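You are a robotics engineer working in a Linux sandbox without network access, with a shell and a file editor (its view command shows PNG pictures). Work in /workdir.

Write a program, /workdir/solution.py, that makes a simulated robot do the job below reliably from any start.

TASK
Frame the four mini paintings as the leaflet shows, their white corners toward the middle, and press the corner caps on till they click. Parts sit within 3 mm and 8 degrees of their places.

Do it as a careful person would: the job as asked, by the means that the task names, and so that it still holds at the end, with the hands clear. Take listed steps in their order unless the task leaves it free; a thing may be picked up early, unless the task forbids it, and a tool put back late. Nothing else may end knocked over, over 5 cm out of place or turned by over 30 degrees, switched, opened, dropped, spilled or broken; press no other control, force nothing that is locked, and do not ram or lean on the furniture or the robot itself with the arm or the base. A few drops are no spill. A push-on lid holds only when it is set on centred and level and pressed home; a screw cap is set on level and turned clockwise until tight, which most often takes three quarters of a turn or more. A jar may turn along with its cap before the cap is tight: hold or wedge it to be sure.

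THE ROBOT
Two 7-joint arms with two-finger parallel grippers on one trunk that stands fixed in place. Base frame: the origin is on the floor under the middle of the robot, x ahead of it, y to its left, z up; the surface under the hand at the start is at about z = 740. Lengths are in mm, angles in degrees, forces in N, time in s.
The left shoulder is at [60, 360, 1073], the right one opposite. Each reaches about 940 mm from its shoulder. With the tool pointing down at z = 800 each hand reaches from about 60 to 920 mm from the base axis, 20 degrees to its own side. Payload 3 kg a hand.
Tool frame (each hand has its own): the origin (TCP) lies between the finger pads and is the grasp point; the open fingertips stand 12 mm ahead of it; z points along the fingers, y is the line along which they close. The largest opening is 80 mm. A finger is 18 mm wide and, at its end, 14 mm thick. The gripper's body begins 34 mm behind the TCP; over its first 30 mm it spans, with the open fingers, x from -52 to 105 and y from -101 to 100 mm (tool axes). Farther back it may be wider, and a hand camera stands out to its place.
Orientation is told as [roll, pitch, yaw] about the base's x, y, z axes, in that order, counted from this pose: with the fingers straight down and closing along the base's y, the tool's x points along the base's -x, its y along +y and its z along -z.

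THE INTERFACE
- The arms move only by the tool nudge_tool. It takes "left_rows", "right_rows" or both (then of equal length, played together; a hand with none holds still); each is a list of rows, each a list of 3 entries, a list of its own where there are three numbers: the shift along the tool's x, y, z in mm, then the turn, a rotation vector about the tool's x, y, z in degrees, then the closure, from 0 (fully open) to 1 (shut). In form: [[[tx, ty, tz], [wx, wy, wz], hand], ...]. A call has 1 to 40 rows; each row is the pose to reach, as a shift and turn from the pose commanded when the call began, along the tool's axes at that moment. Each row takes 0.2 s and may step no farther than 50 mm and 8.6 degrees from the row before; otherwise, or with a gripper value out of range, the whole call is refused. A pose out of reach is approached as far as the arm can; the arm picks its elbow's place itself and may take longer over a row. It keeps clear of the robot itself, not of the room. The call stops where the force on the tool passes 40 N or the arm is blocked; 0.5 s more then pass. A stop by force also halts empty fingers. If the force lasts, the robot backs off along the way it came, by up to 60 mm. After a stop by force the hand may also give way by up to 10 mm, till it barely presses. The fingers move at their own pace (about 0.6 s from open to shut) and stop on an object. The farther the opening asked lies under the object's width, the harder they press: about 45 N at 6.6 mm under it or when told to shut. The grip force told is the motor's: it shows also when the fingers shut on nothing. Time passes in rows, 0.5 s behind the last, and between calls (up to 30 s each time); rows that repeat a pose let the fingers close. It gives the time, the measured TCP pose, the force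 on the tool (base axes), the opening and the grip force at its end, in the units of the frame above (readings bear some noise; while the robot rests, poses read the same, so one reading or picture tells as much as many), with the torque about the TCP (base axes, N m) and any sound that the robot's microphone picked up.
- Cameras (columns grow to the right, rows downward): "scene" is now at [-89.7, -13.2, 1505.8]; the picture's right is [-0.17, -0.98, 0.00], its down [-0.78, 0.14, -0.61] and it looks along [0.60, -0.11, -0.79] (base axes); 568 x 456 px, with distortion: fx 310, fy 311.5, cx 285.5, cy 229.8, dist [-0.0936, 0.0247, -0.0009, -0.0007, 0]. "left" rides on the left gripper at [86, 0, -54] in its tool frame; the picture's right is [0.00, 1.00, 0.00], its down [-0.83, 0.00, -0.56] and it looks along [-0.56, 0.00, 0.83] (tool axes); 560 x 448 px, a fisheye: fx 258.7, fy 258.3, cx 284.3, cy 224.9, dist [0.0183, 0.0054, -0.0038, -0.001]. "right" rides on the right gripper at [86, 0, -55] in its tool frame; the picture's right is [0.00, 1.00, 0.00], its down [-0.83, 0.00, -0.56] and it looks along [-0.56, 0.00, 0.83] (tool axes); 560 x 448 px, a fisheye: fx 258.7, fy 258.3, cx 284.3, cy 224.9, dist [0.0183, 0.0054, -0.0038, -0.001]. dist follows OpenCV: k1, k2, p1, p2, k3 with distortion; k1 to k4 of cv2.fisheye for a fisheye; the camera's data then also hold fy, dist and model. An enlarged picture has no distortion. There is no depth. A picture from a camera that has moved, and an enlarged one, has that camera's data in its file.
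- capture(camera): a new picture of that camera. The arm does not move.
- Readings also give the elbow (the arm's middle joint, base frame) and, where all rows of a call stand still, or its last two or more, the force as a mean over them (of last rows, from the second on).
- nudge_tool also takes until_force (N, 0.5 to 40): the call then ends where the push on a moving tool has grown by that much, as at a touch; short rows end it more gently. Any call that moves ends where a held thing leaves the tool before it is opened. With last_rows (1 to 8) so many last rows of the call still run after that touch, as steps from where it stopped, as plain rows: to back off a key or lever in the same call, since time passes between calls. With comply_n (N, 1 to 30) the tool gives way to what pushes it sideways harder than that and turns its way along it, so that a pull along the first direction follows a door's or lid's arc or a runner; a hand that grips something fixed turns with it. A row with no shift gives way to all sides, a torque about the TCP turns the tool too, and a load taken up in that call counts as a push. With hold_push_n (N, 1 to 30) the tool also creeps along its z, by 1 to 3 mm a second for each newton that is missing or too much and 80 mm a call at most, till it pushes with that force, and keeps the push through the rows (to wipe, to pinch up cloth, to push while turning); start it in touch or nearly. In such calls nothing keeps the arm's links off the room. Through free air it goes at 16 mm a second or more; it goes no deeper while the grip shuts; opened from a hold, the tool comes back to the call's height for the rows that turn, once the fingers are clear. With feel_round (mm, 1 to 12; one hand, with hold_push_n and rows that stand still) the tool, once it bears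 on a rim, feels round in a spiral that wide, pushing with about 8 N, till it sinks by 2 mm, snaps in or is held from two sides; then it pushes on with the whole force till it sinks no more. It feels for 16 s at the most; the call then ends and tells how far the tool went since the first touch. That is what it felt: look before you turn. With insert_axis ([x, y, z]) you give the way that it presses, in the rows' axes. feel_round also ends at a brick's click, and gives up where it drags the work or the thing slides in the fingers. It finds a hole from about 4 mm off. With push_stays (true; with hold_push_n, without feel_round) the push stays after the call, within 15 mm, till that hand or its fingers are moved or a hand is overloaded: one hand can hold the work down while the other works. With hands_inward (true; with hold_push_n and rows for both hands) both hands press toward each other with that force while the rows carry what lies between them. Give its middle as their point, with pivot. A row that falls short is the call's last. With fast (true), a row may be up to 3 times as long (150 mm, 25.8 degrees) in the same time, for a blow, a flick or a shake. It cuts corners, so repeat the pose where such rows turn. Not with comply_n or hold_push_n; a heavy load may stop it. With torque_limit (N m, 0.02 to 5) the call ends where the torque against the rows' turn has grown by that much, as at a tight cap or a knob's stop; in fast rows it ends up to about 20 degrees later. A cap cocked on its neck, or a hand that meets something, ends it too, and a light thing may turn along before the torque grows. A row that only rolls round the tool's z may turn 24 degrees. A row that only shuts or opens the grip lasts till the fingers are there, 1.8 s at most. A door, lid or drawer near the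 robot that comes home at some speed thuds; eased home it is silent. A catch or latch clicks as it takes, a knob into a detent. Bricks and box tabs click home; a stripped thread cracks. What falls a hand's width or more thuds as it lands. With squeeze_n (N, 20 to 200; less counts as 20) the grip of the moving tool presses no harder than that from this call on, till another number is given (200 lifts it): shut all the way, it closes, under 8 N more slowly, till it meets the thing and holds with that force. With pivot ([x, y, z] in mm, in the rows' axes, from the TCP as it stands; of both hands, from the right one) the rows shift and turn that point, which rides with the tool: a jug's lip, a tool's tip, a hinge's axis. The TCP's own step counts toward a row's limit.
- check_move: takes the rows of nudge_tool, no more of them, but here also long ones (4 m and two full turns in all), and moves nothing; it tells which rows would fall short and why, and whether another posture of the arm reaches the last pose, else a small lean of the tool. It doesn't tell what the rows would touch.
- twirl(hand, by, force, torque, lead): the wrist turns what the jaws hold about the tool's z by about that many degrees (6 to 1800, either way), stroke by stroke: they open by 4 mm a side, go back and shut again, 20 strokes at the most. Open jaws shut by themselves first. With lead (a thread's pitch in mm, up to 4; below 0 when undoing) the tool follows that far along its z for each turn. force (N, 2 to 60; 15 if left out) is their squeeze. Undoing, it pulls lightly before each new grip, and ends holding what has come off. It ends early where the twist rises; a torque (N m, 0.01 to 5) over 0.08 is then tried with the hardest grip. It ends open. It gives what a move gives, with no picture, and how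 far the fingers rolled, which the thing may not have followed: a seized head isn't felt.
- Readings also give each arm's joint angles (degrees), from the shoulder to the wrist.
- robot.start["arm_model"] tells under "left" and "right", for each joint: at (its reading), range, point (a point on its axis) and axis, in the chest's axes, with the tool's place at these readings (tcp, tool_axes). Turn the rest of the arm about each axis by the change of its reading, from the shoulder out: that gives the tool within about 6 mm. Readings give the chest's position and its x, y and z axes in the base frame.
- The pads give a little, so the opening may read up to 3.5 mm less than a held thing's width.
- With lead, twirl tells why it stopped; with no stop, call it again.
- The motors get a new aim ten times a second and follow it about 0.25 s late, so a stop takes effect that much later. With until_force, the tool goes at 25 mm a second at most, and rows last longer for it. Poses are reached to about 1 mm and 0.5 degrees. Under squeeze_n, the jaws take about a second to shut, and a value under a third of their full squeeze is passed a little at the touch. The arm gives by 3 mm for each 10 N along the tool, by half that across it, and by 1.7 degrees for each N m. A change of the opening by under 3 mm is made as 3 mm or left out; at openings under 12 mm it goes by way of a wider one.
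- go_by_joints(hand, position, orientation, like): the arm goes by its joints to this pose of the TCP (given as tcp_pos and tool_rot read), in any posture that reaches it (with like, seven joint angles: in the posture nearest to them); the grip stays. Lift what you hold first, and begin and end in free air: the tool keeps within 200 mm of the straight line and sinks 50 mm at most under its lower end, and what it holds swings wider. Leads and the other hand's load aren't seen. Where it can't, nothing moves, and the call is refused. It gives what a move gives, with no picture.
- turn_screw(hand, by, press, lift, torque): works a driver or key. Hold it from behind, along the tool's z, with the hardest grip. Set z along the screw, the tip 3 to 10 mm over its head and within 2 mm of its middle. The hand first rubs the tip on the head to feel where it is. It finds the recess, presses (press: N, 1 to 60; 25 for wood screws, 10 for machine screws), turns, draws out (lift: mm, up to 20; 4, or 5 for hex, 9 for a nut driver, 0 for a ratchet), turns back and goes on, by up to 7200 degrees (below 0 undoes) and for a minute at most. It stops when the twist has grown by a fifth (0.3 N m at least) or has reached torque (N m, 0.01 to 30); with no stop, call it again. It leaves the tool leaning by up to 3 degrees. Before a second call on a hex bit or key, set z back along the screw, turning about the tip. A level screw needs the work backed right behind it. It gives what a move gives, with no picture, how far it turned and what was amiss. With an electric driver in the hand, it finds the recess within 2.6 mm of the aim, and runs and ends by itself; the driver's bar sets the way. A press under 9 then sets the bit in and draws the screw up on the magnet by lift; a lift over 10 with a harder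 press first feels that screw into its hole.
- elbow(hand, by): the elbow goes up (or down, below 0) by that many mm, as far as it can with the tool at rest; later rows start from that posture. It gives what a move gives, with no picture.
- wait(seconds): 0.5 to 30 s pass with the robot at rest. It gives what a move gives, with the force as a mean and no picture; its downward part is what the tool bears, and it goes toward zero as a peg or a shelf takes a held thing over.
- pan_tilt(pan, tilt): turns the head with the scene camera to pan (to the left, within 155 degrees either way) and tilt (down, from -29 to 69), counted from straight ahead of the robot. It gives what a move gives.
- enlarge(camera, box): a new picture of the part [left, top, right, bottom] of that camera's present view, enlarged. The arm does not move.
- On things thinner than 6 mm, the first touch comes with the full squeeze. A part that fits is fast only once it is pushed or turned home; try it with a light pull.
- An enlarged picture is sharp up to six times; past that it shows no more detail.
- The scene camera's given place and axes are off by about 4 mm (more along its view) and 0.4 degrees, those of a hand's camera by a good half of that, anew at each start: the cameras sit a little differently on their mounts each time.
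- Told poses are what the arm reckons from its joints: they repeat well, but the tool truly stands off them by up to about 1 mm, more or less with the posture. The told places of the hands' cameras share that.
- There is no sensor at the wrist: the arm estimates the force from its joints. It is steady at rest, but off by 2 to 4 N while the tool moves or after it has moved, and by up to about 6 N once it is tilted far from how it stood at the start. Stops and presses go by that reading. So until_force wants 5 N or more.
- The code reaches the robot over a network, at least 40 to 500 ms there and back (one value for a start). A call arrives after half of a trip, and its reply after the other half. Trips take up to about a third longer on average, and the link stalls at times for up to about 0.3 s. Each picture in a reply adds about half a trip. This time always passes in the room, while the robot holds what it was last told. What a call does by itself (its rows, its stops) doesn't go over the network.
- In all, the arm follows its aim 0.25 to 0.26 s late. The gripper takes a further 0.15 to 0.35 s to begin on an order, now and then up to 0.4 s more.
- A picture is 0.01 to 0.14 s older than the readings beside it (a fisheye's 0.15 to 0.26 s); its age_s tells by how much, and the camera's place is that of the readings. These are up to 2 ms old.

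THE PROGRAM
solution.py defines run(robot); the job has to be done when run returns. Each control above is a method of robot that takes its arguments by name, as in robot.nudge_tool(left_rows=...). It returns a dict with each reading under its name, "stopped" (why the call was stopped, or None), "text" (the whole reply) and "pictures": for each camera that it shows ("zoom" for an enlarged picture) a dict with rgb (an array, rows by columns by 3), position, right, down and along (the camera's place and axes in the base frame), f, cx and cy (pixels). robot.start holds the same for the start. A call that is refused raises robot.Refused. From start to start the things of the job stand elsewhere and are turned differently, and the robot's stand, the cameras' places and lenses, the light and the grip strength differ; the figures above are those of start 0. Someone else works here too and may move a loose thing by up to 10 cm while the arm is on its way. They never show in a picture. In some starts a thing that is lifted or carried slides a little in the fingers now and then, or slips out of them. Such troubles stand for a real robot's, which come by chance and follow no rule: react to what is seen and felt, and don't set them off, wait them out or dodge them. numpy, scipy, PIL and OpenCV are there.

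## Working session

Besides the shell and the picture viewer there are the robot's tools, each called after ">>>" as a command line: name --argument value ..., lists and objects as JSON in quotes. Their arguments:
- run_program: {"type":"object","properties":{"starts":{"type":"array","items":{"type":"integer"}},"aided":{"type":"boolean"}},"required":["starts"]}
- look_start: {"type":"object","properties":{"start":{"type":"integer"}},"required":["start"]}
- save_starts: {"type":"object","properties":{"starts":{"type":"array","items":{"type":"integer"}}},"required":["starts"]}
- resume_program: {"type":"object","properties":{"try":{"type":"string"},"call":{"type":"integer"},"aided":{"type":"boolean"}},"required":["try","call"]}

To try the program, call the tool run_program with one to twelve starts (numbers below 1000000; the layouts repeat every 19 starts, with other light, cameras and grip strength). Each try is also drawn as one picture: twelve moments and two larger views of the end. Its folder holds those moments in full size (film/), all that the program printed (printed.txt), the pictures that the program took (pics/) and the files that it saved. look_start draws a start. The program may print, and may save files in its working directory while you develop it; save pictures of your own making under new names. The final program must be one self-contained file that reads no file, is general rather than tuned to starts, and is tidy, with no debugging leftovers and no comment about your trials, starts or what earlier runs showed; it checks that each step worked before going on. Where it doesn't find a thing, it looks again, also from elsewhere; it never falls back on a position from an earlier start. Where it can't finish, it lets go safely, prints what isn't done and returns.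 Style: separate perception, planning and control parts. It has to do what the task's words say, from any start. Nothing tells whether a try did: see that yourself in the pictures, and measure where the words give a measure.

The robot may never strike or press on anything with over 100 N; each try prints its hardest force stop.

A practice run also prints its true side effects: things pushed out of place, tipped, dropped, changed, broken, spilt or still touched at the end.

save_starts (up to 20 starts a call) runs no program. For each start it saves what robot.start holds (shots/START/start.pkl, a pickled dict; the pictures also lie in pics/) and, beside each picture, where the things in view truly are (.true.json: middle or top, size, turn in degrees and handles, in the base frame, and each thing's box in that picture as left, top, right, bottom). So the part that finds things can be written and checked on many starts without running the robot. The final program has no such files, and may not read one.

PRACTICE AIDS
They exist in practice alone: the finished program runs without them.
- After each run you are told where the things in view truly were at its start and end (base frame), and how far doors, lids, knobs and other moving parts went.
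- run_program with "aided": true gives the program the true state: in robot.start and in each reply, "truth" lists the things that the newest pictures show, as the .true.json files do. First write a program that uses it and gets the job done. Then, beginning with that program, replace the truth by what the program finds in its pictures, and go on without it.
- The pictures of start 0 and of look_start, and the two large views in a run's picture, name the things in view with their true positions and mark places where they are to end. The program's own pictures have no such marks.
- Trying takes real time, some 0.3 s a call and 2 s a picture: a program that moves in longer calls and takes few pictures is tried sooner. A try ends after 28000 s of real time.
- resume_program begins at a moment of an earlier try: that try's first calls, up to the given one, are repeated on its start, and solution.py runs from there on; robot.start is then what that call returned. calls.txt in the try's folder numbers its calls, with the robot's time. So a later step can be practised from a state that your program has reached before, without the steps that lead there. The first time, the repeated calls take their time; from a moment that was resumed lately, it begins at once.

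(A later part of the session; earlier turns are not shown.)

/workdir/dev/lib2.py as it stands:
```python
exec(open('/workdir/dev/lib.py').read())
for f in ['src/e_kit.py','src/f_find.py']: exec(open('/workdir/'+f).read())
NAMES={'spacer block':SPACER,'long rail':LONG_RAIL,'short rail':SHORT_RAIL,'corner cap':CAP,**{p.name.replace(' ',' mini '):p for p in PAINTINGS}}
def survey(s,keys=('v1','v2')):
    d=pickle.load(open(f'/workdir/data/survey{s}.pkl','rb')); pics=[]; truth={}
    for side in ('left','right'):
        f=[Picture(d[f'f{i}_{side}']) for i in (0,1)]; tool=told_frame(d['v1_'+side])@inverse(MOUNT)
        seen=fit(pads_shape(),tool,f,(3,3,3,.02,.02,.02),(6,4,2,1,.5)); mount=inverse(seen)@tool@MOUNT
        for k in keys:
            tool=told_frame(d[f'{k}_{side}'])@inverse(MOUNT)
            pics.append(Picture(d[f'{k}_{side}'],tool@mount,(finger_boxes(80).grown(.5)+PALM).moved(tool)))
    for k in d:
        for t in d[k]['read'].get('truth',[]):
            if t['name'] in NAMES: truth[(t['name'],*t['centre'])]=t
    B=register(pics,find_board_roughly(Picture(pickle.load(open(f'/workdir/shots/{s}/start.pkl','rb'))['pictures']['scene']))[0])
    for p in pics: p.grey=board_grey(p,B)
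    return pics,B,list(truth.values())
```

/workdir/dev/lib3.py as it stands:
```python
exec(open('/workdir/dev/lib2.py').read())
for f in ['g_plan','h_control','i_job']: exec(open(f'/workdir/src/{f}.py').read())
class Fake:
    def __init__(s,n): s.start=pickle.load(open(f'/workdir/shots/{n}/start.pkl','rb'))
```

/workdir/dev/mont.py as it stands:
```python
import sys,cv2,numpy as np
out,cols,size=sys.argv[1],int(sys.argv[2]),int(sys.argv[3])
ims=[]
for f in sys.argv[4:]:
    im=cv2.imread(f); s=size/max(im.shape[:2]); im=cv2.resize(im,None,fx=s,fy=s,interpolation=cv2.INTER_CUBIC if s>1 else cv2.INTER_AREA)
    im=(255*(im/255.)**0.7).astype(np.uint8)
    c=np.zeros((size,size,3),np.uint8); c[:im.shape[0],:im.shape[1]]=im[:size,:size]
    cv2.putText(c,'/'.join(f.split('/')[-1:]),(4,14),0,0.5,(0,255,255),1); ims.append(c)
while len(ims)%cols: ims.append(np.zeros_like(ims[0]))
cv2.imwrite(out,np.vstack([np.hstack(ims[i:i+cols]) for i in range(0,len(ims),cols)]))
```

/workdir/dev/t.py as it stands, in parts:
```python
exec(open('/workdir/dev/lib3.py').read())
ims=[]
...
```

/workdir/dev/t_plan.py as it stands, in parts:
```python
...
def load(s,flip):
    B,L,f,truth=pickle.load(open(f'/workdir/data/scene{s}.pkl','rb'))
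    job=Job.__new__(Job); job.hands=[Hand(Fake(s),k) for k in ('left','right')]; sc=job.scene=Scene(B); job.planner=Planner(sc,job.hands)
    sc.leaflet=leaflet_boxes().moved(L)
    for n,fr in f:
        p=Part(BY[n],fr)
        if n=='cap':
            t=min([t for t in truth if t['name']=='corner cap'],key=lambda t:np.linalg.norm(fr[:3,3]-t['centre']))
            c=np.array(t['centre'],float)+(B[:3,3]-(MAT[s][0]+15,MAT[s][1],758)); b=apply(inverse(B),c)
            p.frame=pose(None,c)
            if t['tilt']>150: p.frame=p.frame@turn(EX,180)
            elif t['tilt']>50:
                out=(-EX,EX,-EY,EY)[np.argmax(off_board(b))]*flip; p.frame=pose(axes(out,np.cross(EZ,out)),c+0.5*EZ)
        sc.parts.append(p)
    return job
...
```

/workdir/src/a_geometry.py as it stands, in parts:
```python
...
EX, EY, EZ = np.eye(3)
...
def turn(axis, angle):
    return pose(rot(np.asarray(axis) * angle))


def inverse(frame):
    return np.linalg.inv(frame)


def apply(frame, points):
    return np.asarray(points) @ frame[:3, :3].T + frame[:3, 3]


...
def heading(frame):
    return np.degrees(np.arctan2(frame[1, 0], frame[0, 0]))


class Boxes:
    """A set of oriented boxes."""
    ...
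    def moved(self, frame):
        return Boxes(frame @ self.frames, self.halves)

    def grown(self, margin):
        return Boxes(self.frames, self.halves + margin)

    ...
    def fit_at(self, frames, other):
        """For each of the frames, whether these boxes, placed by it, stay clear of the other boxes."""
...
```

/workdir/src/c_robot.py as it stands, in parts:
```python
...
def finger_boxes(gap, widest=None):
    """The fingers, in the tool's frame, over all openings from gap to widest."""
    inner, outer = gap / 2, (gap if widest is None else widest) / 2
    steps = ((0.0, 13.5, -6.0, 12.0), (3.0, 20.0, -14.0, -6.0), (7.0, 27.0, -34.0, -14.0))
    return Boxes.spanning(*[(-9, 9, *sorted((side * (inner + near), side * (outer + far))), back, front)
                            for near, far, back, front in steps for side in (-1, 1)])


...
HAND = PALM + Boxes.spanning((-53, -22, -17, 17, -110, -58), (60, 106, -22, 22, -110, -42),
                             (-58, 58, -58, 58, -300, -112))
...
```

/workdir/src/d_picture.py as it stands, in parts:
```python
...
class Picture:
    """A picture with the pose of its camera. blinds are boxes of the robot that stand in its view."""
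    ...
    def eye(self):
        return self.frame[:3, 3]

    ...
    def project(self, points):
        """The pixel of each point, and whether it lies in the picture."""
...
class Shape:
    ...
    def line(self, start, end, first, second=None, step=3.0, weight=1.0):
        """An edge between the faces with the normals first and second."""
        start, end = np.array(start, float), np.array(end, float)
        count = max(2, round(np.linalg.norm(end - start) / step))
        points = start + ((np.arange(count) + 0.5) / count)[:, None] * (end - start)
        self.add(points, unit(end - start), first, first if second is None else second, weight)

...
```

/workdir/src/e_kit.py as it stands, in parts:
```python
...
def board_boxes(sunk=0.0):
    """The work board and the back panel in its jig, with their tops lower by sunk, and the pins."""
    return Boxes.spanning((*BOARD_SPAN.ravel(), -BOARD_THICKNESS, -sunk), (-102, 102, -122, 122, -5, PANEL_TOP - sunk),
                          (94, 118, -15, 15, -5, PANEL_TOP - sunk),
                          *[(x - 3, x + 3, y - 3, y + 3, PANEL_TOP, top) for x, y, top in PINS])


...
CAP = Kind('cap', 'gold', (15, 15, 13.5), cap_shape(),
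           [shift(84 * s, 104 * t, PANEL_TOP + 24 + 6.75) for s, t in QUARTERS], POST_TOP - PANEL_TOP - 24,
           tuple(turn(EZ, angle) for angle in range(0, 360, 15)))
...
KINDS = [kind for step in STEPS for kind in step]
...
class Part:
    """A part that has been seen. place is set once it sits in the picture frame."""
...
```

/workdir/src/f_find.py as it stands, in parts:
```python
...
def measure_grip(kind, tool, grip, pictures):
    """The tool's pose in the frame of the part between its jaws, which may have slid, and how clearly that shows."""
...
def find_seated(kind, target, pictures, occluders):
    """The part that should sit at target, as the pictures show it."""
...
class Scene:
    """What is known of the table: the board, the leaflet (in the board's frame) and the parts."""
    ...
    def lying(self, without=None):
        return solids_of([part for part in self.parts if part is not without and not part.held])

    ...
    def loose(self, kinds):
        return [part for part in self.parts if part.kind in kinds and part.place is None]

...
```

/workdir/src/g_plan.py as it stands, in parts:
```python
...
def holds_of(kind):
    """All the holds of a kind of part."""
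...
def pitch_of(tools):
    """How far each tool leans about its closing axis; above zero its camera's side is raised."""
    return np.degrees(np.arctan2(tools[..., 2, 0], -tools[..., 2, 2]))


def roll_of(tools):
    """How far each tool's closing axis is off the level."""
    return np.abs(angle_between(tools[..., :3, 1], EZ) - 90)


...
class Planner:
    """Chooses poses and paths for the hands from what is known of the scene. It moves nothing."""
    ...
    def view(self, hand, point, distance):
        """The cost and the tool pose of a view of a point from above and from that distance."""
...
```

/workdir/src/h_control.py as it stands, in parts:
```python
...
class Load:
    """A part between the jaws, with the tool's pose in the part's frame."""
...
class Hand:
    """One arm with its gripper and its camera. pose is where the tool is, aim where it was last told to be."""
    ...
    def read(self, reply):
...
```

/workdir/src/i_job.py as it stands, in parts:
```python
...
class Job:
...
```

View /workdir/v/a.jpg

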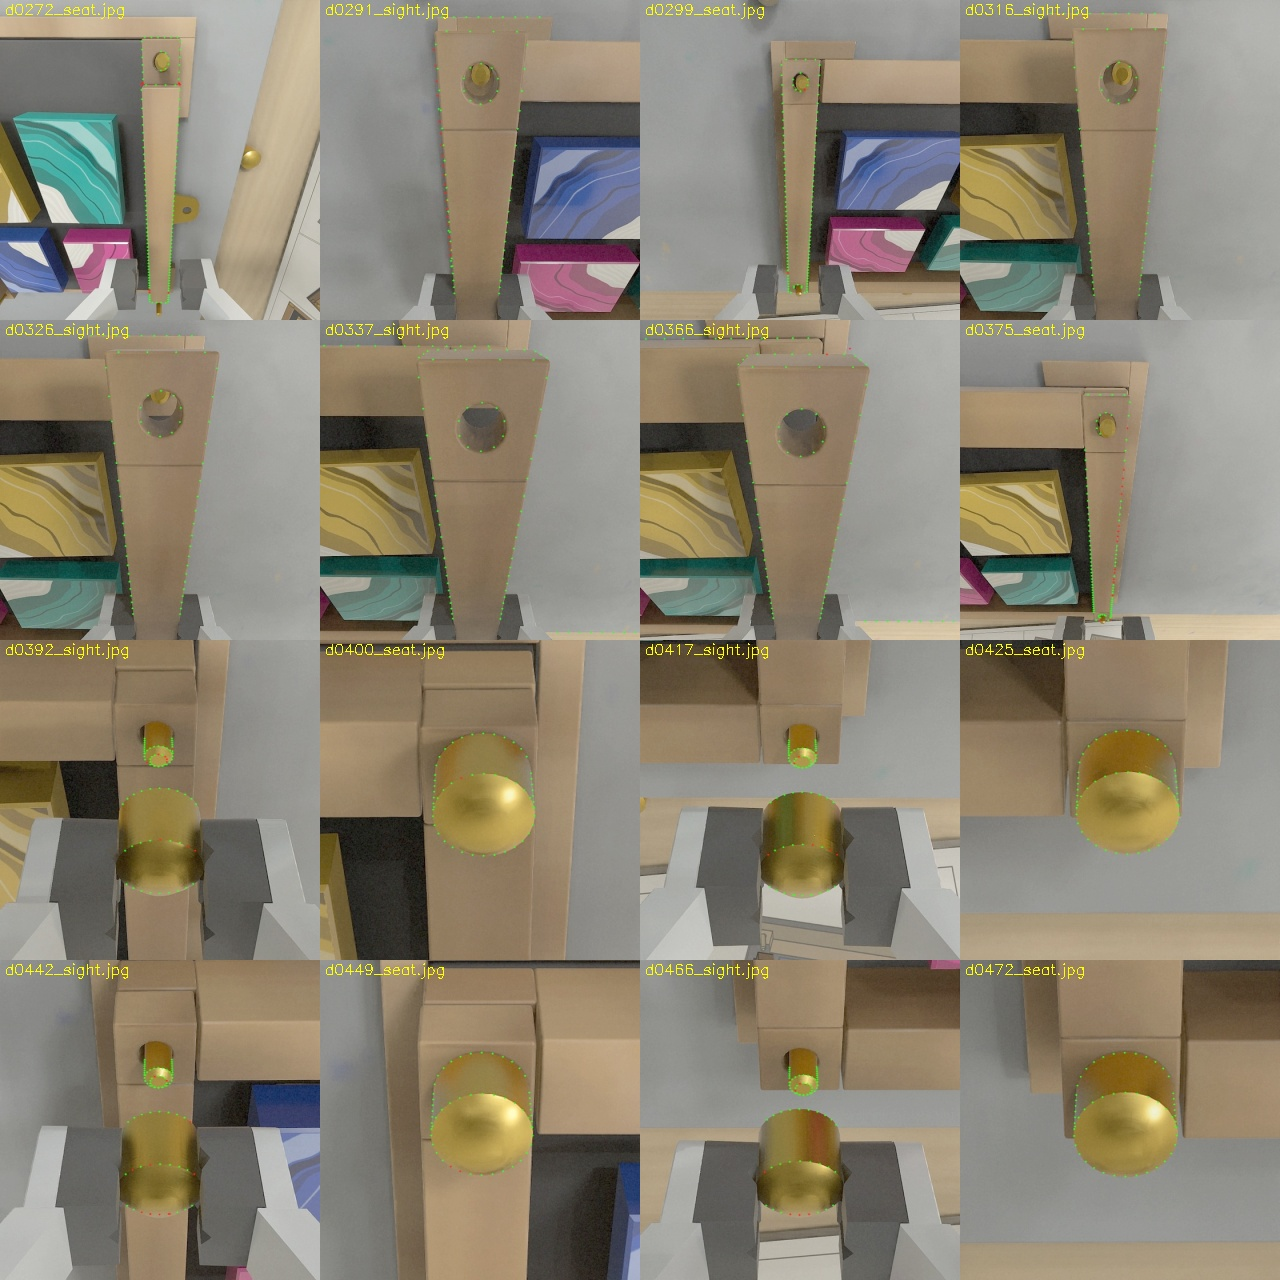

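```bash
cd /workdir/runs/008_start17; awk '$2>="#316" && $2<="#375" && length($2)==4' log.txt | sed 's/stopped in row/STOP/; s/; the commanded pose.*//; s/\["right joints allow[^"]*"//' | cut -c1-230 | grep -v "first\|next\|anchor\|examine" | head -60; python3 ../../dev/mont.py ../../v/a.jpg 3 430 pics/*315*png pics/*325*png pics/*365*png d0375_seat.jpg pics/*375*png d0400_seat.jpg; ls pics | sed -n 150,160p
```

```text
 394.5 #316   grip 0.84 slid [ 0.  -0.2  0.3] [-0.1  0.2  0. ] | true short rail d[-0.3  0.5  0.2] y0.0 t1
 394.5 #316   sight board [-1.4  0.6  1.3] target [-1.6  0.9  1.2] sup 0.64 d0316_sight.jpg
 396.1 #317       r n 2 to [450.3 174.2 813.6] err [ 0.4 -1.1 -0.1] 0.2 F [-0.3, 0.1, 0.1] gap 17.6 q [ 52  40   2 101  -2  40  55]   ]
 397.1 #318       r n 2 to [450.3 174.2 813.6] err [ 0.3 -0.1 -0.1] 0.3 F [-0.3, -0.5, -0.1] gap 17.6 q [ 52  40   2 100  -2  40  55]   ]
 398.9 #319       r n 7 to [450.3 174.2 786.6] err [ 1.2  0.1 15.6] 0.3 F [-0.5, -0.1, 0.7] gap 17.6 q [ 52  41   2 100  -2  38  55] {'until_force': 7} STOP 6 (right hand): the force on the tool changed by as much as was asked
 406.4 #320       r n 3 to [451.5 174.3 802.2] err [-1.5  0.4 -7. ] 1.8 F [-2.9, 0.0, 3.7] gap 17.6 q [ 54  42   1 101  -3  36  56] {'hold_push_n': 10, 'feel_round': 3, 'insert_axis': [-0.0, -0.003490651415223732, 0.99999390765779
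 407.6 #321       r n 3 to [450.  174.7 786.6] err [0.3 0.2 8.6] 0.0 F [-2.8, 0.3, 2.5] gap 17.6 q [ 54  42   1 101  -3  37  56] {'until_force': 7} STOP 3 (right hand): the force on the tool changed by as much as was asked
 407.6 #321   sink False [0.  0.7 4.6]
 409.2 #322       r n 5 to [450.3 174.9 824.6] err [-0.2 -0.3 -0.2] 0.0 F [-2.0, -0.1, -0.7] gap 17.6 q [ 53  38   1 102  -3  39  56]   ]
 410.4 #324       r n 2 to [450.3 173.9 824.7] err [-0.2  0.4 -0.1] 0.2 F [-1.6, 0.5, -1.4] gap 17.6 q [ 52  38   2 101  -2  41  55]   ]
 410.4 #326   grip 0.81 slid [ 0.4 -0.  -0.6] [-0.   5.2  0.2] | true short rail d[-0.2  1.   0.1] y0.0 t6
 410.4 #326   sight board [-0.3 -0.1 -0. ] target [-0.1  0.2 -0.2] sup 0.66 d0326_sight.jpg
 412.0 #327       r n 2 to [449.7 174.2 813. ] err [-0.7 -0.3 -0.6] 0.2 F [-0.4, -0.2, 0.5] gap 17.6 q [ 56  39  -2 104  -6  35  59]   ]
 413.0 #328       r n 2 to [449.7 174.2 813. ] err [0.7 0.  0.3] 0.2 F [-0.9, -0.9, -0.2] gap 17.6 q [ 56  39  -2 103  -6  35  59]   ]
 414.1 #329       r n 2 to [449.7 174.2 813. ] err [-0.5 -0.4  0.4] 0.2 F [-0.3, -1.2, 0.2] gap 17.6 q [ 56  39  -2 104  -6  35  59]   ]
 415.9 #330       r n 7 to [449.7 174.2 786. ] err [ 0.9  0.3 15.3] 0.2 F [-1.6, -1.7, 0.6] gap 17.6 q [ 56  40  -2 103  -6  34  59] {'until_force': 7} STOP 6 (right hand): the force on the tool changed by as much as was asked
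 423.4 #331       r n 3 to [450.6 174.5 801.3] err [-1.4 -0.3 -6.8] 0.5 F [-0.1, 1.6, 2.2] gap 17.6 q [ 56  41  -2 103  -6  33  60] {'hold_push_n': 10, 'feel_round': 3, 'insert_axis': [0.09063258019778016, 0.0017381452900600317, 0
 424.6 #332       r n 3 to [449.2 174.2 786. ] err [0.4 0.1 8.2] 0.2 F [-0.4, 0.4, 1.7] gap 17.6 q [ 56  41  -2 103  -6  33  60] {'until_force': 7} STOP 3 (right hand): the force on the tool changed by as much as was asked
 424.6 #332   sink False [-0.1  0.1  4.2]
 426.2 #333       r n 5 to [449.6 174.3 824. ] err [-0.1 -0.2  0.5] 0.2 F [-0.6, 0.8, -0.5] gap 17.6 q [ 56  37  -2 104  -6  36  59]   ]
 427.4 #335       r n 2 to [449.7 173.9 824.1] err [-0.4  0.4  0. ] 0.2 F [-0.4, 1.0, -0.2] gap 17.6 q [ 56  37  -2 104  -6  36  59]   ]
 427.4 #337   grip 0.79 slid [ 0.3 -0.  -0.8] [-0.   3.8  0. ] | true short rail d[0.5 0.  0.4] y0.0 t4
 427.4 #337   sight board [ 0.3  0.7 -0.1] target [ 0.3  1.  -0.3] sup 0.72 d0337_sight.jpg
 429.0 #338       r n 2 to [449.8 174.9 812. ] err [-0.  -0.5  0.4] 0.3 F [-0.5, 0.9, 1.5] gap 17.6 q [ 59  38  -4 105  -9  32  63]   ]
 430.1 #339       r n 2 to [449.8 174.9 812. ] err [-0.3  0.7  0.1] 0.2 F [-0.1, 0.9, 1.6] gap 17.6 q [ 59  39  -4 105  -9  32  63]   ]
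 431.1 #340       r n 2 to [449.8 174.9 812. ] err [-0.1 -0.2  0.1] 0.3 F [-0.7, 1.0, 1.0] gap 17.6 q [ 59  38  -4 105 -10  32  63]   ]
 433.0 #341       r n 7 to [449.8 174.9 785. ] err [-0.5  0.9 11.3] 0.3 F [-1.1, 1.1, -1.3] gap 17.6 q [ 59  40  -4 104 -10  30  64] {'until_force': 7} STOP 6 (right hand): the force on the tool changed by as much as was asked
 438.7 #342       r n 3 to [449.3 175.8 796.3] err [-0.6 -1.9 -2.1] 0.7 F [0.4, 3.3, 0.0] gap 17.6 q [ 59  40  -4 105  -9  29  63] {'hold_push_n': 10, 'feel_round': 3, 'insert_axis': [0.16332596224162227, -0.0, 0.9865721616069696]
 439.9 #343       r n 3 to [448.7 173.9 785. ] err [0.  0.  9.2] 0.0 F [-0.1, 2.2, -0.1] gap 17.6 q [ 59  40  -4 105  -9  29  63] {'until_force': 7} STOP 3 (right hand): the force on the tool changed by as much as was asked
 439.9 #343   sink False [-1.1 -1.   5.2]
 441.6 #344       r n 5 to [448.7 173.9 823. ] err [ 0.  -0.4 -0.1] 0.0 F [-2.0, 0.2, -1.6] gap 17.6 q [ 58  37  -4 106  -9  32  63]   ]
 441.6 #344 SETDOWN
 443.1 #346       r n 3 to [465.7 230.6 803.6] err [-0.3 -0.3  0.3] 0.2 F [-1.1, -1.6, -0.5] gap 17.6 q [60 47 -4 90 -9 37 64]   ]
 444.9 #347       r n 6 to [465.7 230.6 780.6] err [1.  0.1 2.5] 0.4 F [-0.2, -2.5, 4.2] gap 17.6 q [60 50 -4 89 -9 36 64] {'until_force': 6}  ]
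 446.6 #348       r n 1 to [466.7 230.7 783.1] err [-0.2  0.2 -0.4] 0.1 F [-2.2, -1.7, 0.1] gap 30.4 q [60 50 -4 89 -9 36 64]   ]
 448.4 #349       r n 6 to [466.6 230.8 827.9] err [-1.2  0.1 -2.4] 0.7 F [-1.3, -0.8, -3.1] gap 30.4 q [60 45 -4 90 -9 40 64]   ]
 448.4 #349 FETCH short rail [ 16.9 160.1  12. ] y180 t0
 450.4 #351       r n 2 to [465.7 230.5 851.6] err [-0.3 -0.9  0. ] 0.3 F [1.4, 0.1, 1.9] gap 38.5 q [60 42 -4 92 -9 41 64]   ]
 452.2 #355       r n 2 to [466.3 231.  808.8] err [ 0.1 -0.4 -0.2] 0.4 F [-2.4, -0.2, 1.2] gap 38.5 q [60 47 -4 90 -9 38 65]   ]
 453.8 #357       r n 2 to [466.5 230.9 804.2] err [ 0.  -0.4  0.6] 0.4 F [-2.2, -0.7, 1.3] gap 38.5 q [60 47 -4 90 -9 38 65]   ]
 454.8 #358       r n 2 to [466.5 230.9 804.2] err [ 0.  -0.4  0.7] 0.4 F [-2.1, -1.3, 1.6] gap 38.5 q [60 47 -4 90 -9 38 64]   ]
 455.9 #359       r n 2 to [466.5 230.9 804.2] err [ 0.5  0.2 -0.2] 0.2 F [-2.9, -0.6, 1.8] gap 38.5 q [60 48 -4 90 -9 38 65]   ]
 457.7 #360       r n 6 to [466.5 230.9 780.2] err [ 0.2 -0.1 -0.4] 0.2 F [-0.5, 1.0, 3.4] gap 38.5 q [60 50 -4 89 -9 36 65] {'until_force': 8}  ]
 459.0 #361       r n 1 to [466.6 230.8 780.1] err [ 0.1 -0.  -0.3] 0.1 F [-0.3, 0.7, 3.5] gap 17.6 q [60 50 -4 89 -9 36 65] {'squeeze_n': 45}  ]
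 460.6 #362       r n 5 to [466.6 230.8 810. ] err [-0.2 -0.  -0.4] 0.1 F [-0.1, 0.0, -1.6] gap 17.6 q [60 47 -4 90 -9 38 65]   ]
 462.0 #364       r n 3 to [448.1 175.2 823.3] err [-1.   0.2 -0.2] 0.4 F [-0.7, 1.9, 0.5] gap 17.6 q [ 60  37  -5 106 -10  32  65]   ]
 462.0 #366   grip 0.79 slid [ 0.1 -0.2 -0.2] [-0.1  0.1  0.1] | true short rail d[0.5 0.2 0.7] y0.0 t1
 462.0 #366   sight board [0.5 0.1 0.7] target [0.7 0.4 0.5] sup 0.73 d0366_sight.jpg
 463.6 #367       r n 2 to [448.9 175.7 812.6] err [0.2 0.1 0.4] 0.3 F [-2.9, 0.5, 0.0] gap 17.6 q [ 59  38  -5 105 -10  31  64]   ]
 464.7 #368       r n 2 to [448.9 175.7 812.6] err [-0.   0.1  0.4] 0.2 F [-2.7, 0.4, 0.0] gap 17.6 q [ 59  38  -5 105 -10  31  64]   ]
 465.7 #369       r n 2 to [448.9 175.7 812.6] err [ 0.3 -0.1  0.3] 0.3 F [-1.9, 0.2, -0.2] gap 17.6 q [ 60  38  -5 105 -10  31  65]   ]
 467.3 #370       r n 7 to [448.9 175.7 785.6] err [ 0.3  0.3 16.1] 0.3 F [-1.6, -0.2, -1.2] gap 17.6 q [ 59  40  -5 105 -10  30  64] {'until_force': 7} STOP 5 (right hand): the force on the tool changed by as much as was asked
 472.2 #371       r n 3 to [449.2 176.  801.7] err [ -0.1  -1.9 -13.5] 3.4 F [0.0, -2.7, 1.8] gap 17.6 q [ 62  41  -8 106 -13  26  68] {'hold_push_n': 10, 'feel_round': 3, 'insert_axis': [0.1684893795650026, -1.0842021724855044e-1
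 472.2 #371   sink True [ 0.2 -1.6 -1.4]
 473.5 #372       r n 1 to [449.1 174.1 788.2] err [0. 0. 0.] 0.1 F [-0.1, -1.5, 0.5] gap 21.4 q [ 62  41  -8 106 -13  26  68]   ]
 475.4 #373       r n 6 to [449.1 174.1 848.2] err [-0.2 -0.2 -0.5] 0.1 F [-1.7, -1.4, -0.8] gap 21.4 q [ 62  34  -7 108 -13  32  66]   ]
 475.4 #375   seated 0.72 [ 0.1 -1.2 -0.8] [ 0.8 -0.6  0.3] d0375_seat.jpg | true short rail d[0.4 1.3 0.3] y0.0 t0
 475.4 #375 PLACED short rail [  0. 104.  21.] y-0 t0
 475.4 #375 FETCH cap [-125.1  132.6    6.8] y-0 t0
284_left.png
285_zoom.json
285_zoom.png
288_zoom.json
288_zoom.png
296_left.json
296_left.png
297_zoom.json
297_zoom.png
304_zoom.json
304_zoom.png[ WARN:0@0.063] global loadsave.cpp:275 findDecoder imread_('pics/*365*png'): can't open/read file: check file path/integrity
Traceback (most recent call last):
  File "/workdir/runs/008_start17/../../dev/mont.py", line 5, in <module>
    im=cv2.imread(f); s=size/max(im.shape[:2]); im=cv2.resize(im,None,fx=s,fy=s,interpolation=cv2.INTER_CUBIC if s>1 else cv2.INTER_AREA)
                                 ^^^^^^^^
AttributeError: 'NoneType' object has no attribute 'shape'
```

```bash
cd /workdir; cat > dev/lib4.py <<'EOF'
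exec(open('/workdir/dev/lib3.py').read())
import glob
BY={k.name:k for k in KINDS}
def pic_of(d):
    p=Picture.__new__(Picture); p.__dict__.update(d); p.rgb=d['rgb'].astype(np.float32); p.size=np.array(p.rgb.shape[1::-1]); p.blinds=Boxes(*d['blinds']); p._blurred={}; return p
def ld(run,n,name): return pickle.load(open(glob.glob(f'/workdir/runs/{run}*/p{n:04d}_{name}.pkl')[0],'rb'))
def ortho(pic,frame,xs,ys,z,res=0.05):
    X,Y=np.meshgrid(np.arange(xs[0],xs[1],res),np.arange(ys[1],ys[0],-res))
    P=apply(frame,np.stack([X,Y,np.full_like(X,z)],-1)); uv=pic.project(P)[0].astype(np.float32)
    im=cv2.remap(pic.rgb,uv,None,cv2.INTER_CUBIC); im=(255*(np.clip(im,0,255)[...,::-1]/255.)**0.7).astype(np.uint8).copy()
    for x in range(int(xs[0])+1,int(xs[1])):
        u=int((x-xs[0])/res); cv2.line(im,(u,0),(u,14 if x%5==0 else 6),(0,0,255))
        if x%5==0: cv2.putText(im,str(x),(u-10,28),0,0.4,(0,0,255))
    for y in range(int(ys[0])+1,int(ys[1])):
        v=int((ys[1]-y)/res); cv2.line(im,(0,v),(14 if y%5==0 else 6,v),(0,0,255))
        if y%5==0: cv2.putText(im,str(y),(16,v+4),0,0.4,(0,0,255))
    return im
def job_of(st,n=0):
    job=Job.__new__(Job); job.hands=[Hand(Fake(n),k) for k in ('left','right')]; sc=job.scene=Scene(st['board']); job.planner=Planner(sc,job.hands)
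    sc.leaflet=Boxes(*st['leaflet'])
    for name,fr,score,place,held,det,sb in st['parts']:
        k=BY[name]; sc.parts.append(Part(k,fr,score,None if place is None else [p for p in k.places if np.allclose(p,place)][0],held,det,sb))
    for h,d in zip(job.hands,st['hands']):
        h.reach.failed=d.pop('failed'); l=d.pop('load'); h.__dict__.update(d)
        if l: h.load=Load(sc.parts[l[0]],*l[1:])
    return job
EOF
cat > /tmp/a.py <<'EOF'
exec(open('/workdir/dev/lib4.py').read())
ims=[]
for n in (316,264):
    k,tool,grip,pics,B,truth=ld('008',n,'grip'); pics=[pic_of(p) for p in pics]; k=BY[k]
    g,s=measure_grip(k,tool,grip,pics); F=tool@inverse(g)
    if F[:3,0]@tool[:3,0]<0: F=F@turn(EZ,180)
    e=k.half[0]
    ims.append(ortho(pics[1],F,(e-26,e+4),(-15,15),12,0.07))
k,target,pics,occ,truth=ld('008',400,'seat'); pics=[pic_of(p) for p in pics]
F=find_seated(CAP,target,pics,Boxes(*occ)).frame; F[:3,:3]=np.eye(3)
ims.append(ortho(pics[0],F,(-15,15),(-15,15),-6.75,0.07))
for n in (425,449,472):
    k,target,pics,occ,truth=ld('008',n,'seat'); pics=[pic_of(p) for p in pics]
    F=find_seated(CAP,target,pics,Boxes(*occ)).frame; F[:3,:3]=np.eye(3)
    ims.append(ortho(pics[0],F,(-15,15),(-15,15),-6.75,0.07))
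cv2.imwrite('/workdir/v/a.jpg',np.vstack([np.hstack(ims[:3]),np.hstack(ims[3:])]))
EOF
OMP_NUM_THREADS=1 python3 /tmp/a.py
```

```text
(no output)
```

View /workdir/v/a.jpg

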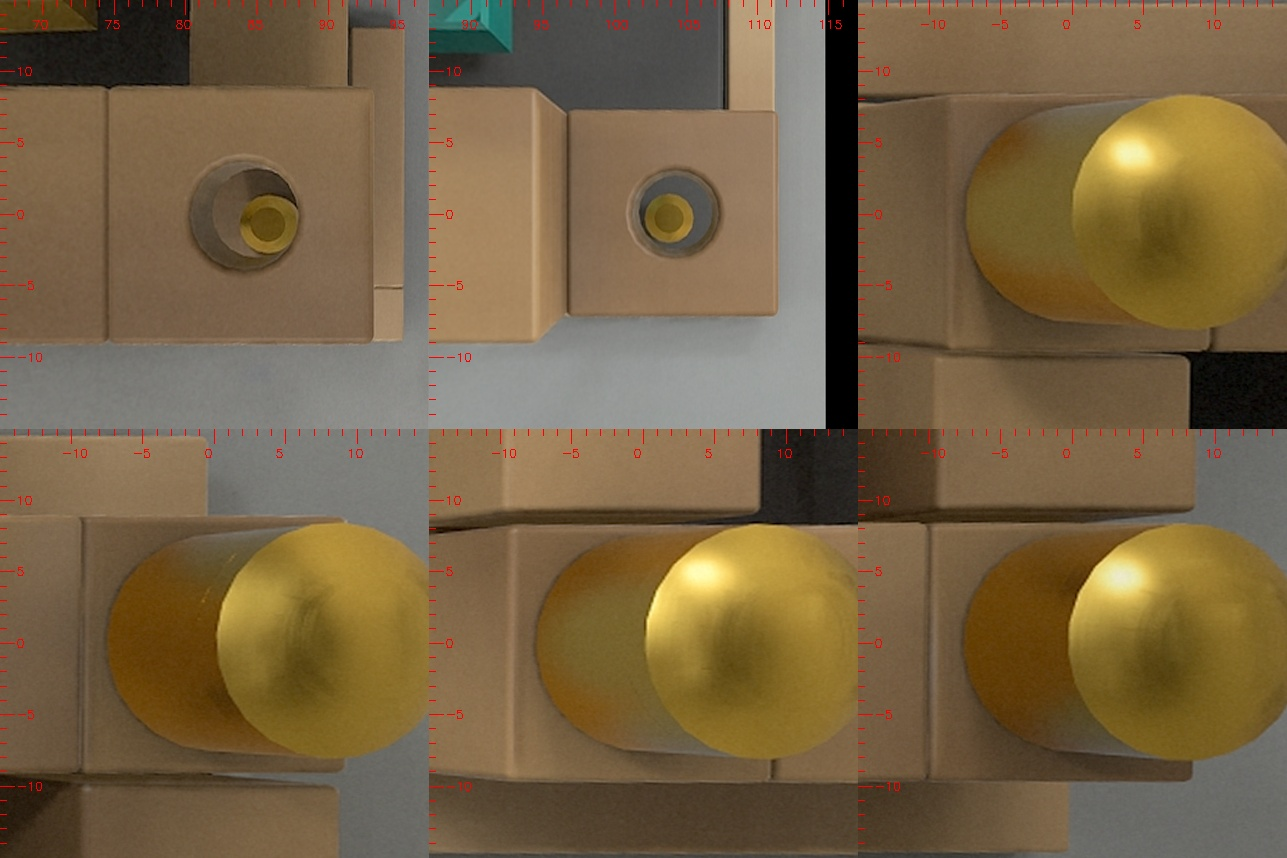

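```bash
cd /workdir; export OMP_NUM_THREADS=1; (python3 dev/t_plan.py 1 0 1 2 3 4 5 6 7 8 > /tmp/p1 2>&1 &) ; python3 dev/t_plan.py 1 9 10 11 12 13 14 15 16 17 18 > /tmp/p2 2>&1; sleep 8; cat /tmp/p1 /tmp/p2 | cut -c1-250
```

```text
0 19 takes 6s
    cap[153. -69. -10.]t90 r c15.6 p0 r0 w15/27 x-8 DOWN p0 t90 [ 42. 160.   8.] c13.2 0s
    cap[ 42. 160.   8.]t90 r c13.8 p-20 r0 w15/27 x-11 DOWN p50 t20 [ 42. 192.   9.] c10.7 0s
    cap[-43. 367. -10.]t90 l c9.4 p-20 r0 w15/22 x-11 DOWN p55 t15 [-36. 288.   8.] c6.3 0s
1 16 takes 6s
    short rail[   9. -392.   -9.]t90 r c9.2 p-20 r0 w24/36 x-59 HAND c6.4 x0 [ 19.   0.   9. 143.  76.  40. -35.] [  22.   17.   15.  124.   74.   32. -187.] fit p-0 c1.0 2s
2 20 takes 5s
    spacer[-186.  142.    6.]t32 NOROUTE r c3.2 p38 r14 w52/72 x0 NOROUTE fit p10 c0.7 0s
    cap[-196.  -48.  -11.]t180 l c19.3 p50 r0 w15/18 x6 DOWN p-20 t110 [ 16. 160.   9.] c14.6 1s
    cap[ 16. 160.   7.]t90 l c17.2 p-0 r0 w15/35 x8 DOWN p0 t90 [ 16. 160.   8.] c16.2 0s
    cap[ 16. 160.   7.]t90 l c19.8 p-0 r0 w15/35 x8 DOWN p0 t90 [ 16. 160.   8.] c19.7 0s
    cap[ 16. 160.   7.]t90 l c23.3 p-0 r0 w15/35 x8 DOWN p0 t90 [ 16. 160.   8.] c23.2 0s
    cap[ 16. 160.   7.]t90 NO PLAN
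3 20 takes 5s
    long rail[-94. 378.  -6.]t0 r c14.5 p10 r0 w18/20 x91 DOWN p10 t0 [-36. 256.  12.] c3.9 0s
    cap[-195. -236.  -11.]t180 l c23.7 p-0 r0 w15/35 x0 DOWN p-0 t180 [-140.   32.    7.] c22.2 0s
    cap[-140.   32.    7.]t180 l c22.1 p-20 r0 w15/35 x-8 DOWN p55 t105 [-140.  160.    9.] c18.4 1s
    cap[-140.  160.    8.]t90 l c15.8 p-20 r0 w15/35 x-11 DOWN p55 t15 [-140.  160.    8.] c12.9 1s
    cap[188.  72. -10.]t90 NO PLAN
4 16 takes 3s
    cap[ 164. -108.  -11.]t180 NO PLAN
5 16 takes 6s
    short rail[  82. -392.   -9.]t90 r c9.5 p-10 r0 w24/31 x-55 HAND c6.8 x0 [  19.   19.   19.  140.    4.  -23. -101.] [ 15.  24.   7. 109.  37.  75. -57.] fit p0 c1.1 3s
6 17 takes 5s
    cap[-182.  -25.  -10.]t90 r c9.2 p-20 r0 w15/22 x-11 DOWN p55 t15 [-140.  128.    8.] c6.1 0s
7 18 takes 5s
    short rail[ -78. -385.   -8.]t90 r c10.2 p10 r0 w24/31 x-52 HAND c7.1 x26 [  21.   22.   17.  137.    5.  -24. -101.] [ 15.  20.   6. 115.  38.  75. -39.] fit p0 c1.0 2s
    cap[-187. -242.  -11.]t90 l c14.6 p0 r0 w15/27 x-8 DOWN p-0 t90 [ -36. -192.    8.] c13.0 0s
    cap[ -36. -192.    7.]t90 l c16.0 p-20 r0 w15/35 x-11 DOWN p50 t20 [-114. -160.   13.] c12.4 0s
8 16 takes 3s
    short rail[ -32. -376.   -9.]t90 NO PLAN
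    cap[153. 100. -11.]t90 NO PLAN
9 17 takes 5s
    spacer[-184.  233.    8.]t34 NOROUTE l c9.4 p25 r24 w32/52 x-25 NOROUTE DOWN p50 t0 [ -62. -192.   10.] c5.8 1s
10 19 takes 8s
    spacer[-203.  263.   -2.]t90 r c14.6 p-0 r0 w52/72 x0 DOWN p-0 t90 [-140.   96.   16.] c13.0 0s
    spacer[-140.   96.   16.]t90 r c12.0 p60 r0 w52/72 x0 DOWN p-20 t10 [-114.  192.   13.] c9.4 1s
    long rail[ -1. 386.  -9.]t90 l c9.3 p10 r0 w24/28 x51 HAND c6.7 x-17 [  22.   22.   16.  137.    5.  -23. -101.] [ 15.  21.   6. 113.  38.  75. -38.] fit p0 c0.9 2s
    cap[-183.   65.  -10.]t90 l c11.4 p50 r0 w15/18 x-8 DOWN p-20 t20 [-62. 192.   9.] c5.5 0s
11 17 takes 5s
    spacer[-189.  103.    1.]t59 r c7.2 p1 r0 w52/72 x0 DOWN p55 t5 [-114. -192.   11.] c6.3 1s
12 17 takes 4s
    cap[-181.  184.  -11.]t90 r c14.1 p-20 r0 w15/18 x-11 DOWN p55 t15 [-140.   64.    8.] c6.5 0s
13 20 takes 6s
    short rail[ -12. -389.   -9.]t90 r c9.7 p-0 r0 w24/31 x-53 HAND c7.5 x-0 [  29.   20.   19.  140.    5.  -24. -101.] [ 14.  21.   7. 115.  43.  69. -43.] fit p0 c1.0 2s
    cap[-194.  180.  -11.]t180 r c20.4 p-20 r0 w15/35 x-4 DOWN p50 t110 [-140. -160.   10.] c16.0 0s
    cap[-140. -160.    7.]t90 r c17.9 p20 r0 w15/35 x-11 DOWN p20 t90 [-140. -160.    8.] c16.3 0s
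    cap[-140. -160.    7.]t90 r c20.6 p20 r0 w15/35 x-11 DOWN p20 t90 [-140. -160.    8.] c19.8 0s
    cap[-140. -160.    7.]t90 r c24.1 p20 r0 w15/35 x-11 DOWN p20 t90 [-140. -160.    8.] c23.3 0s
    cap[-140. -160.    7.]t90 NO PLAN
14 22 takes 5s
    cap[164.  24. -11.]t180 NO PLAN
    cap[-195.   -9.  -11.]t180 NOROUTE r c19.0 p50 r0 w15/18 x-6 NOROUTE DOWN p-20 t110 [ -62. -192.    9.] c14.4 1s
    cap[ -62. -192.    7.]t90 r c17.1 p-10 r0 w15/35 x-8 DOWN p-10 t90 [ -62. -192.    8.] c16.2 0s
    cap[ -62. -192.    7.]t90 r c19.9 p-10 r0 w15/35 x-8 DOWN p-10 t90 [ -62. -192.    8.] c19.7 0s
    cap[ -62. -192.    7.]t90 r c23.4 p-10 r0 w15/35 x-8 DOWN p-10 t90 [ -62. -192.    8.] c23.2 0s
    cap[ -62. -192.    7.]t90 NO PLAN
    cap[-194. -199.  -11.]t180 l c19.1 p50 r0 w15/18 x6 DOWN p-20 t110 [ -10. -288.    9.] c14.2 0s
    cap[ -10. -288.    7.]t90 r c11.7 p-30 r0 w15/35 x11 DOWN p40 t20 [ -10. -288.    9.] c9.1 0s
15 18 takes 4s
    spacer[-201.  252.   -2.]t90 r c14.9 p0 r0 w20/40 x0 DOWN p-0 t90 [ -88. -192.   16.] c13.5 1s
    spacer[ -88. -192.   16.]t90 l c13.0 p-20 r0 w52/72 x0 DOWN p55 t15 [ -88. -256.   14.] c10.7 0s
    short rail[ -15. -326.   13.]t0 r c4.6 p-0 r0 w18/22 x13 fit p-0 c0.9 0s
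16 20 takes 6s
    short rail[   8. -392.   -9.]t90 r c9.2 p10 r0 w24/31 x-52 HAND c6.9 x26 [  21.   22.   17.  137.    5.  -23. -101.] [ 15.  20.   6. 115.  38.  75. -39.] fit p0 c1.0 2s
    cap[-195.   -9.  -11.]t180 r c19.1 p50 r0 w15/18 x-6 DOWN p-20 t110 [ -36. -160.    9.] c14.4 0s
    cap[ -36. -160.    8.]t90 r c17.1 p-10 r0 w15/35 x-8 DOWN p-10 t90 [ -36. -160.    8.] c16.2 0s
    cap[ -36. -160.    8.]t90 r c19.8 p-10 r0 w15/35 x-8 DOWN p-10 t90 [ -36. -160.    8.] c19.7 0s
    cap[ -36. -160.    8.]t90 r c23.3 p-10 r0 w15/35 x-8 DOWN p-10 t90 [ -36. -160.    8.] c23.2 0s
    cap[ -36. -160.    8.]t90 NO PLAN
17 16 takes 3s
18 19 takes 4s
    pink painting[114. 165.   9.]t0 l c7.4 p-10 r0 w50/62 x15 DOWN p-10 t0 [-114. -192.    8.] c5.6 1s
    cap[-182.  -78.  -10.]t90 l c9.7 p-20 r0 w15/22 x-11 DOWN p55 t15 [-140. -128.    8.] c6.3 0s
    cap[-182.  -37.  -10.]t90 l c8.9 p-20 r0 w15/22 x-11 DOWN p55 t15 [-140. -128.    8.] c6.4 0s
```

```bash
cd /workdir; cat > /tmp/a.py <<'EOF'
import sys; sys.argv=['x','1']
exec(open('/workdir/dev/t_plan.py').read())
for s in (3,4,8,14,0,9,17):
    job=load(s,1); sc=job.scene; L=pickle.load(open(f'/workdir/data/scene{s}.pkl','rb'))[1]
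    for k in KINDS[:-1]:
        for p,pl in zip(sc.loose([k]),k.places): p.frame=sc.board@pl; p.place=pl
    for p in sc.loose([CAP]):
        b=apply(inverse(sc.board),p.frame[:3,3])
        if b[0]<140: continue
        print(s,b.round(),'leaflet',L[:3,3].round(),round(heading(L)),'rel',apply(inverse(L),b).round())
        holds=np.concatenate([holds_of(CAP)]*12).view(np.recarray)
        holds.tool=p.frame@np.repeat(CAP.symmetries[:12],len(holds)//12,axis=0)@holds.grip
        pi,ro=pitch_of(holds.tool),roll_of(holds.tool); holds=holds[(pi>-32)&(pi<62)&(ro<8)]
        groups=dict(board=board_boxes().moved(sc.board),table=sc.SIDES.moved(sc.board),leaf=sc.leaflet.grown(5).moved(sc.board),parts=sc.lying(p))
        F=finger_boxes(15,18.5).grown((0.2,0.3,1.5))
        ok={n:(HAND.grown(3).fit_at(holds.tool,g),F.fit_at(holds.tool,g)) for n,g in groups.items()}
        print('  ',len(holds),{n:(a.sum(),b.sum()) for n,(a,b) in ok.items()})
        for skip in groups: print('     without',skip,np.all([a&b for n,(a,b) in ok.items() if n!=skip],axis=0).sum(),end='')
        print('  all',np.all([a&b for n,(a,b) in ok.items()],axis=0).sum())
EOF
python3 /tmp/a.py
```

```text
3 [188.  72. -10.] leaflet [208.  40. -18.] -6 rel [-23.  30.   8.]
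   180 {'board': (np.int64(138), np.int64(179)), 'table': (np.int64(142), np.int64(80)), 'leaf': (np.int64(49), np.int64(141)), 'parts': (np.int64(126), np.int64(180))}
     without board 0     without table 0     without leaf 56     without parts 5  all 0
3 [141. -79.   7.] leaflet [208.  40. -18.] -6 rel [ -54. -125.   25.]
   2160 {'board': (np.int64(1495), np.int64(709)), 'table': (np.int64(2160), np.int64(2160)), 'leaf': (np.int64(468), np.int64(2160)), 'parts': (np.int64(1305), np.int64(2000))}
     without board 115     without table 62     without leaf 505     without parts 80  all 62
4 [ 164. -108.  -11.] leaflet [220.  32. -18.] -8 rel [ -36. -146.    7.]
   2160 {'board': (np.int64(1043), np.int64(430)), 'table': (np.int64(1704), np.int64(696)), 'leaf': (np.int64(239), np.int64(1677)), 'parts': (np.int64(851), np.int64(2160))}
     without board 4     without table 0     without leaf 103     without parts 0  all 0
8 [153. 100. -11.] leaflet [ 212. -112.  -18.] 8 rel [-29. 219.   7.]
   180 {'board': (np.int64(98), np.int64(35)), 'table': (np.int64(142), np.int64(80)), 'leaf': (np.int64(54), np.int64(162)), 'parts': (np.int64(111), np.int64(180))}
     without board 0     without table 0     without leaf 14     without parts 0  all 0
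14 [164.  24. -11.] leaflet [188.  88. -18.] -4 rel [-20. -65.   7.]
   2160 {'board': (np.int64(1231), np.int64(422)), 'table': (np.int64(1704), np.int64(696)), 'leaf': (np.int64(117), np.int64(304)), 'parts': (np.int64(543), np.int64(2160))}
     without board 0     without table 0     without leaf 114     without parts 1  all 0
0 [153. -69. -10.] leaflet [224. -32. -18.] 0 rel [-71. -37.   8.]
   180 {'board': (np.int64(128), np.int64(35)), 'table': (np.int64(142), np.int64(80)), 'leaf': (np.int64(96), np.int64(180)), 'parts': (np.int64(111), np.int64(180))}
     without board 19     without table 6     without leaf 16     without parts 6  all 4
9 [157.  55. -11.] leaflet [216.   8. -18.] 2 rel [-57.  49.   7.]
   2160 {'board': (np.int64(995), np.int64(117)), 'table': (np.int64(1704), np.int64(696)), 'leaf': (np.int64(411), np.int64(2160)), 'parts': (np.int64(548), np.int64(2160))}
     without board 23     without table 12     without leaf 41     without parts 10  all 8
17 [155.  41. -11.] leaflet [224. -40. -18.] 8 rel [-57.  90.   7.]
   2160 {'board': (np.int64(1016), np.int64(56)), 'table': (np.int64(1704), np.int64(696)), 'leaf': (np.int64(412), np.int64(2158)), 'parts': (np.int64(486), np.int64(2160))}
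     without board 23     without table 5     without leaf 21     without parts 6  all 5
```

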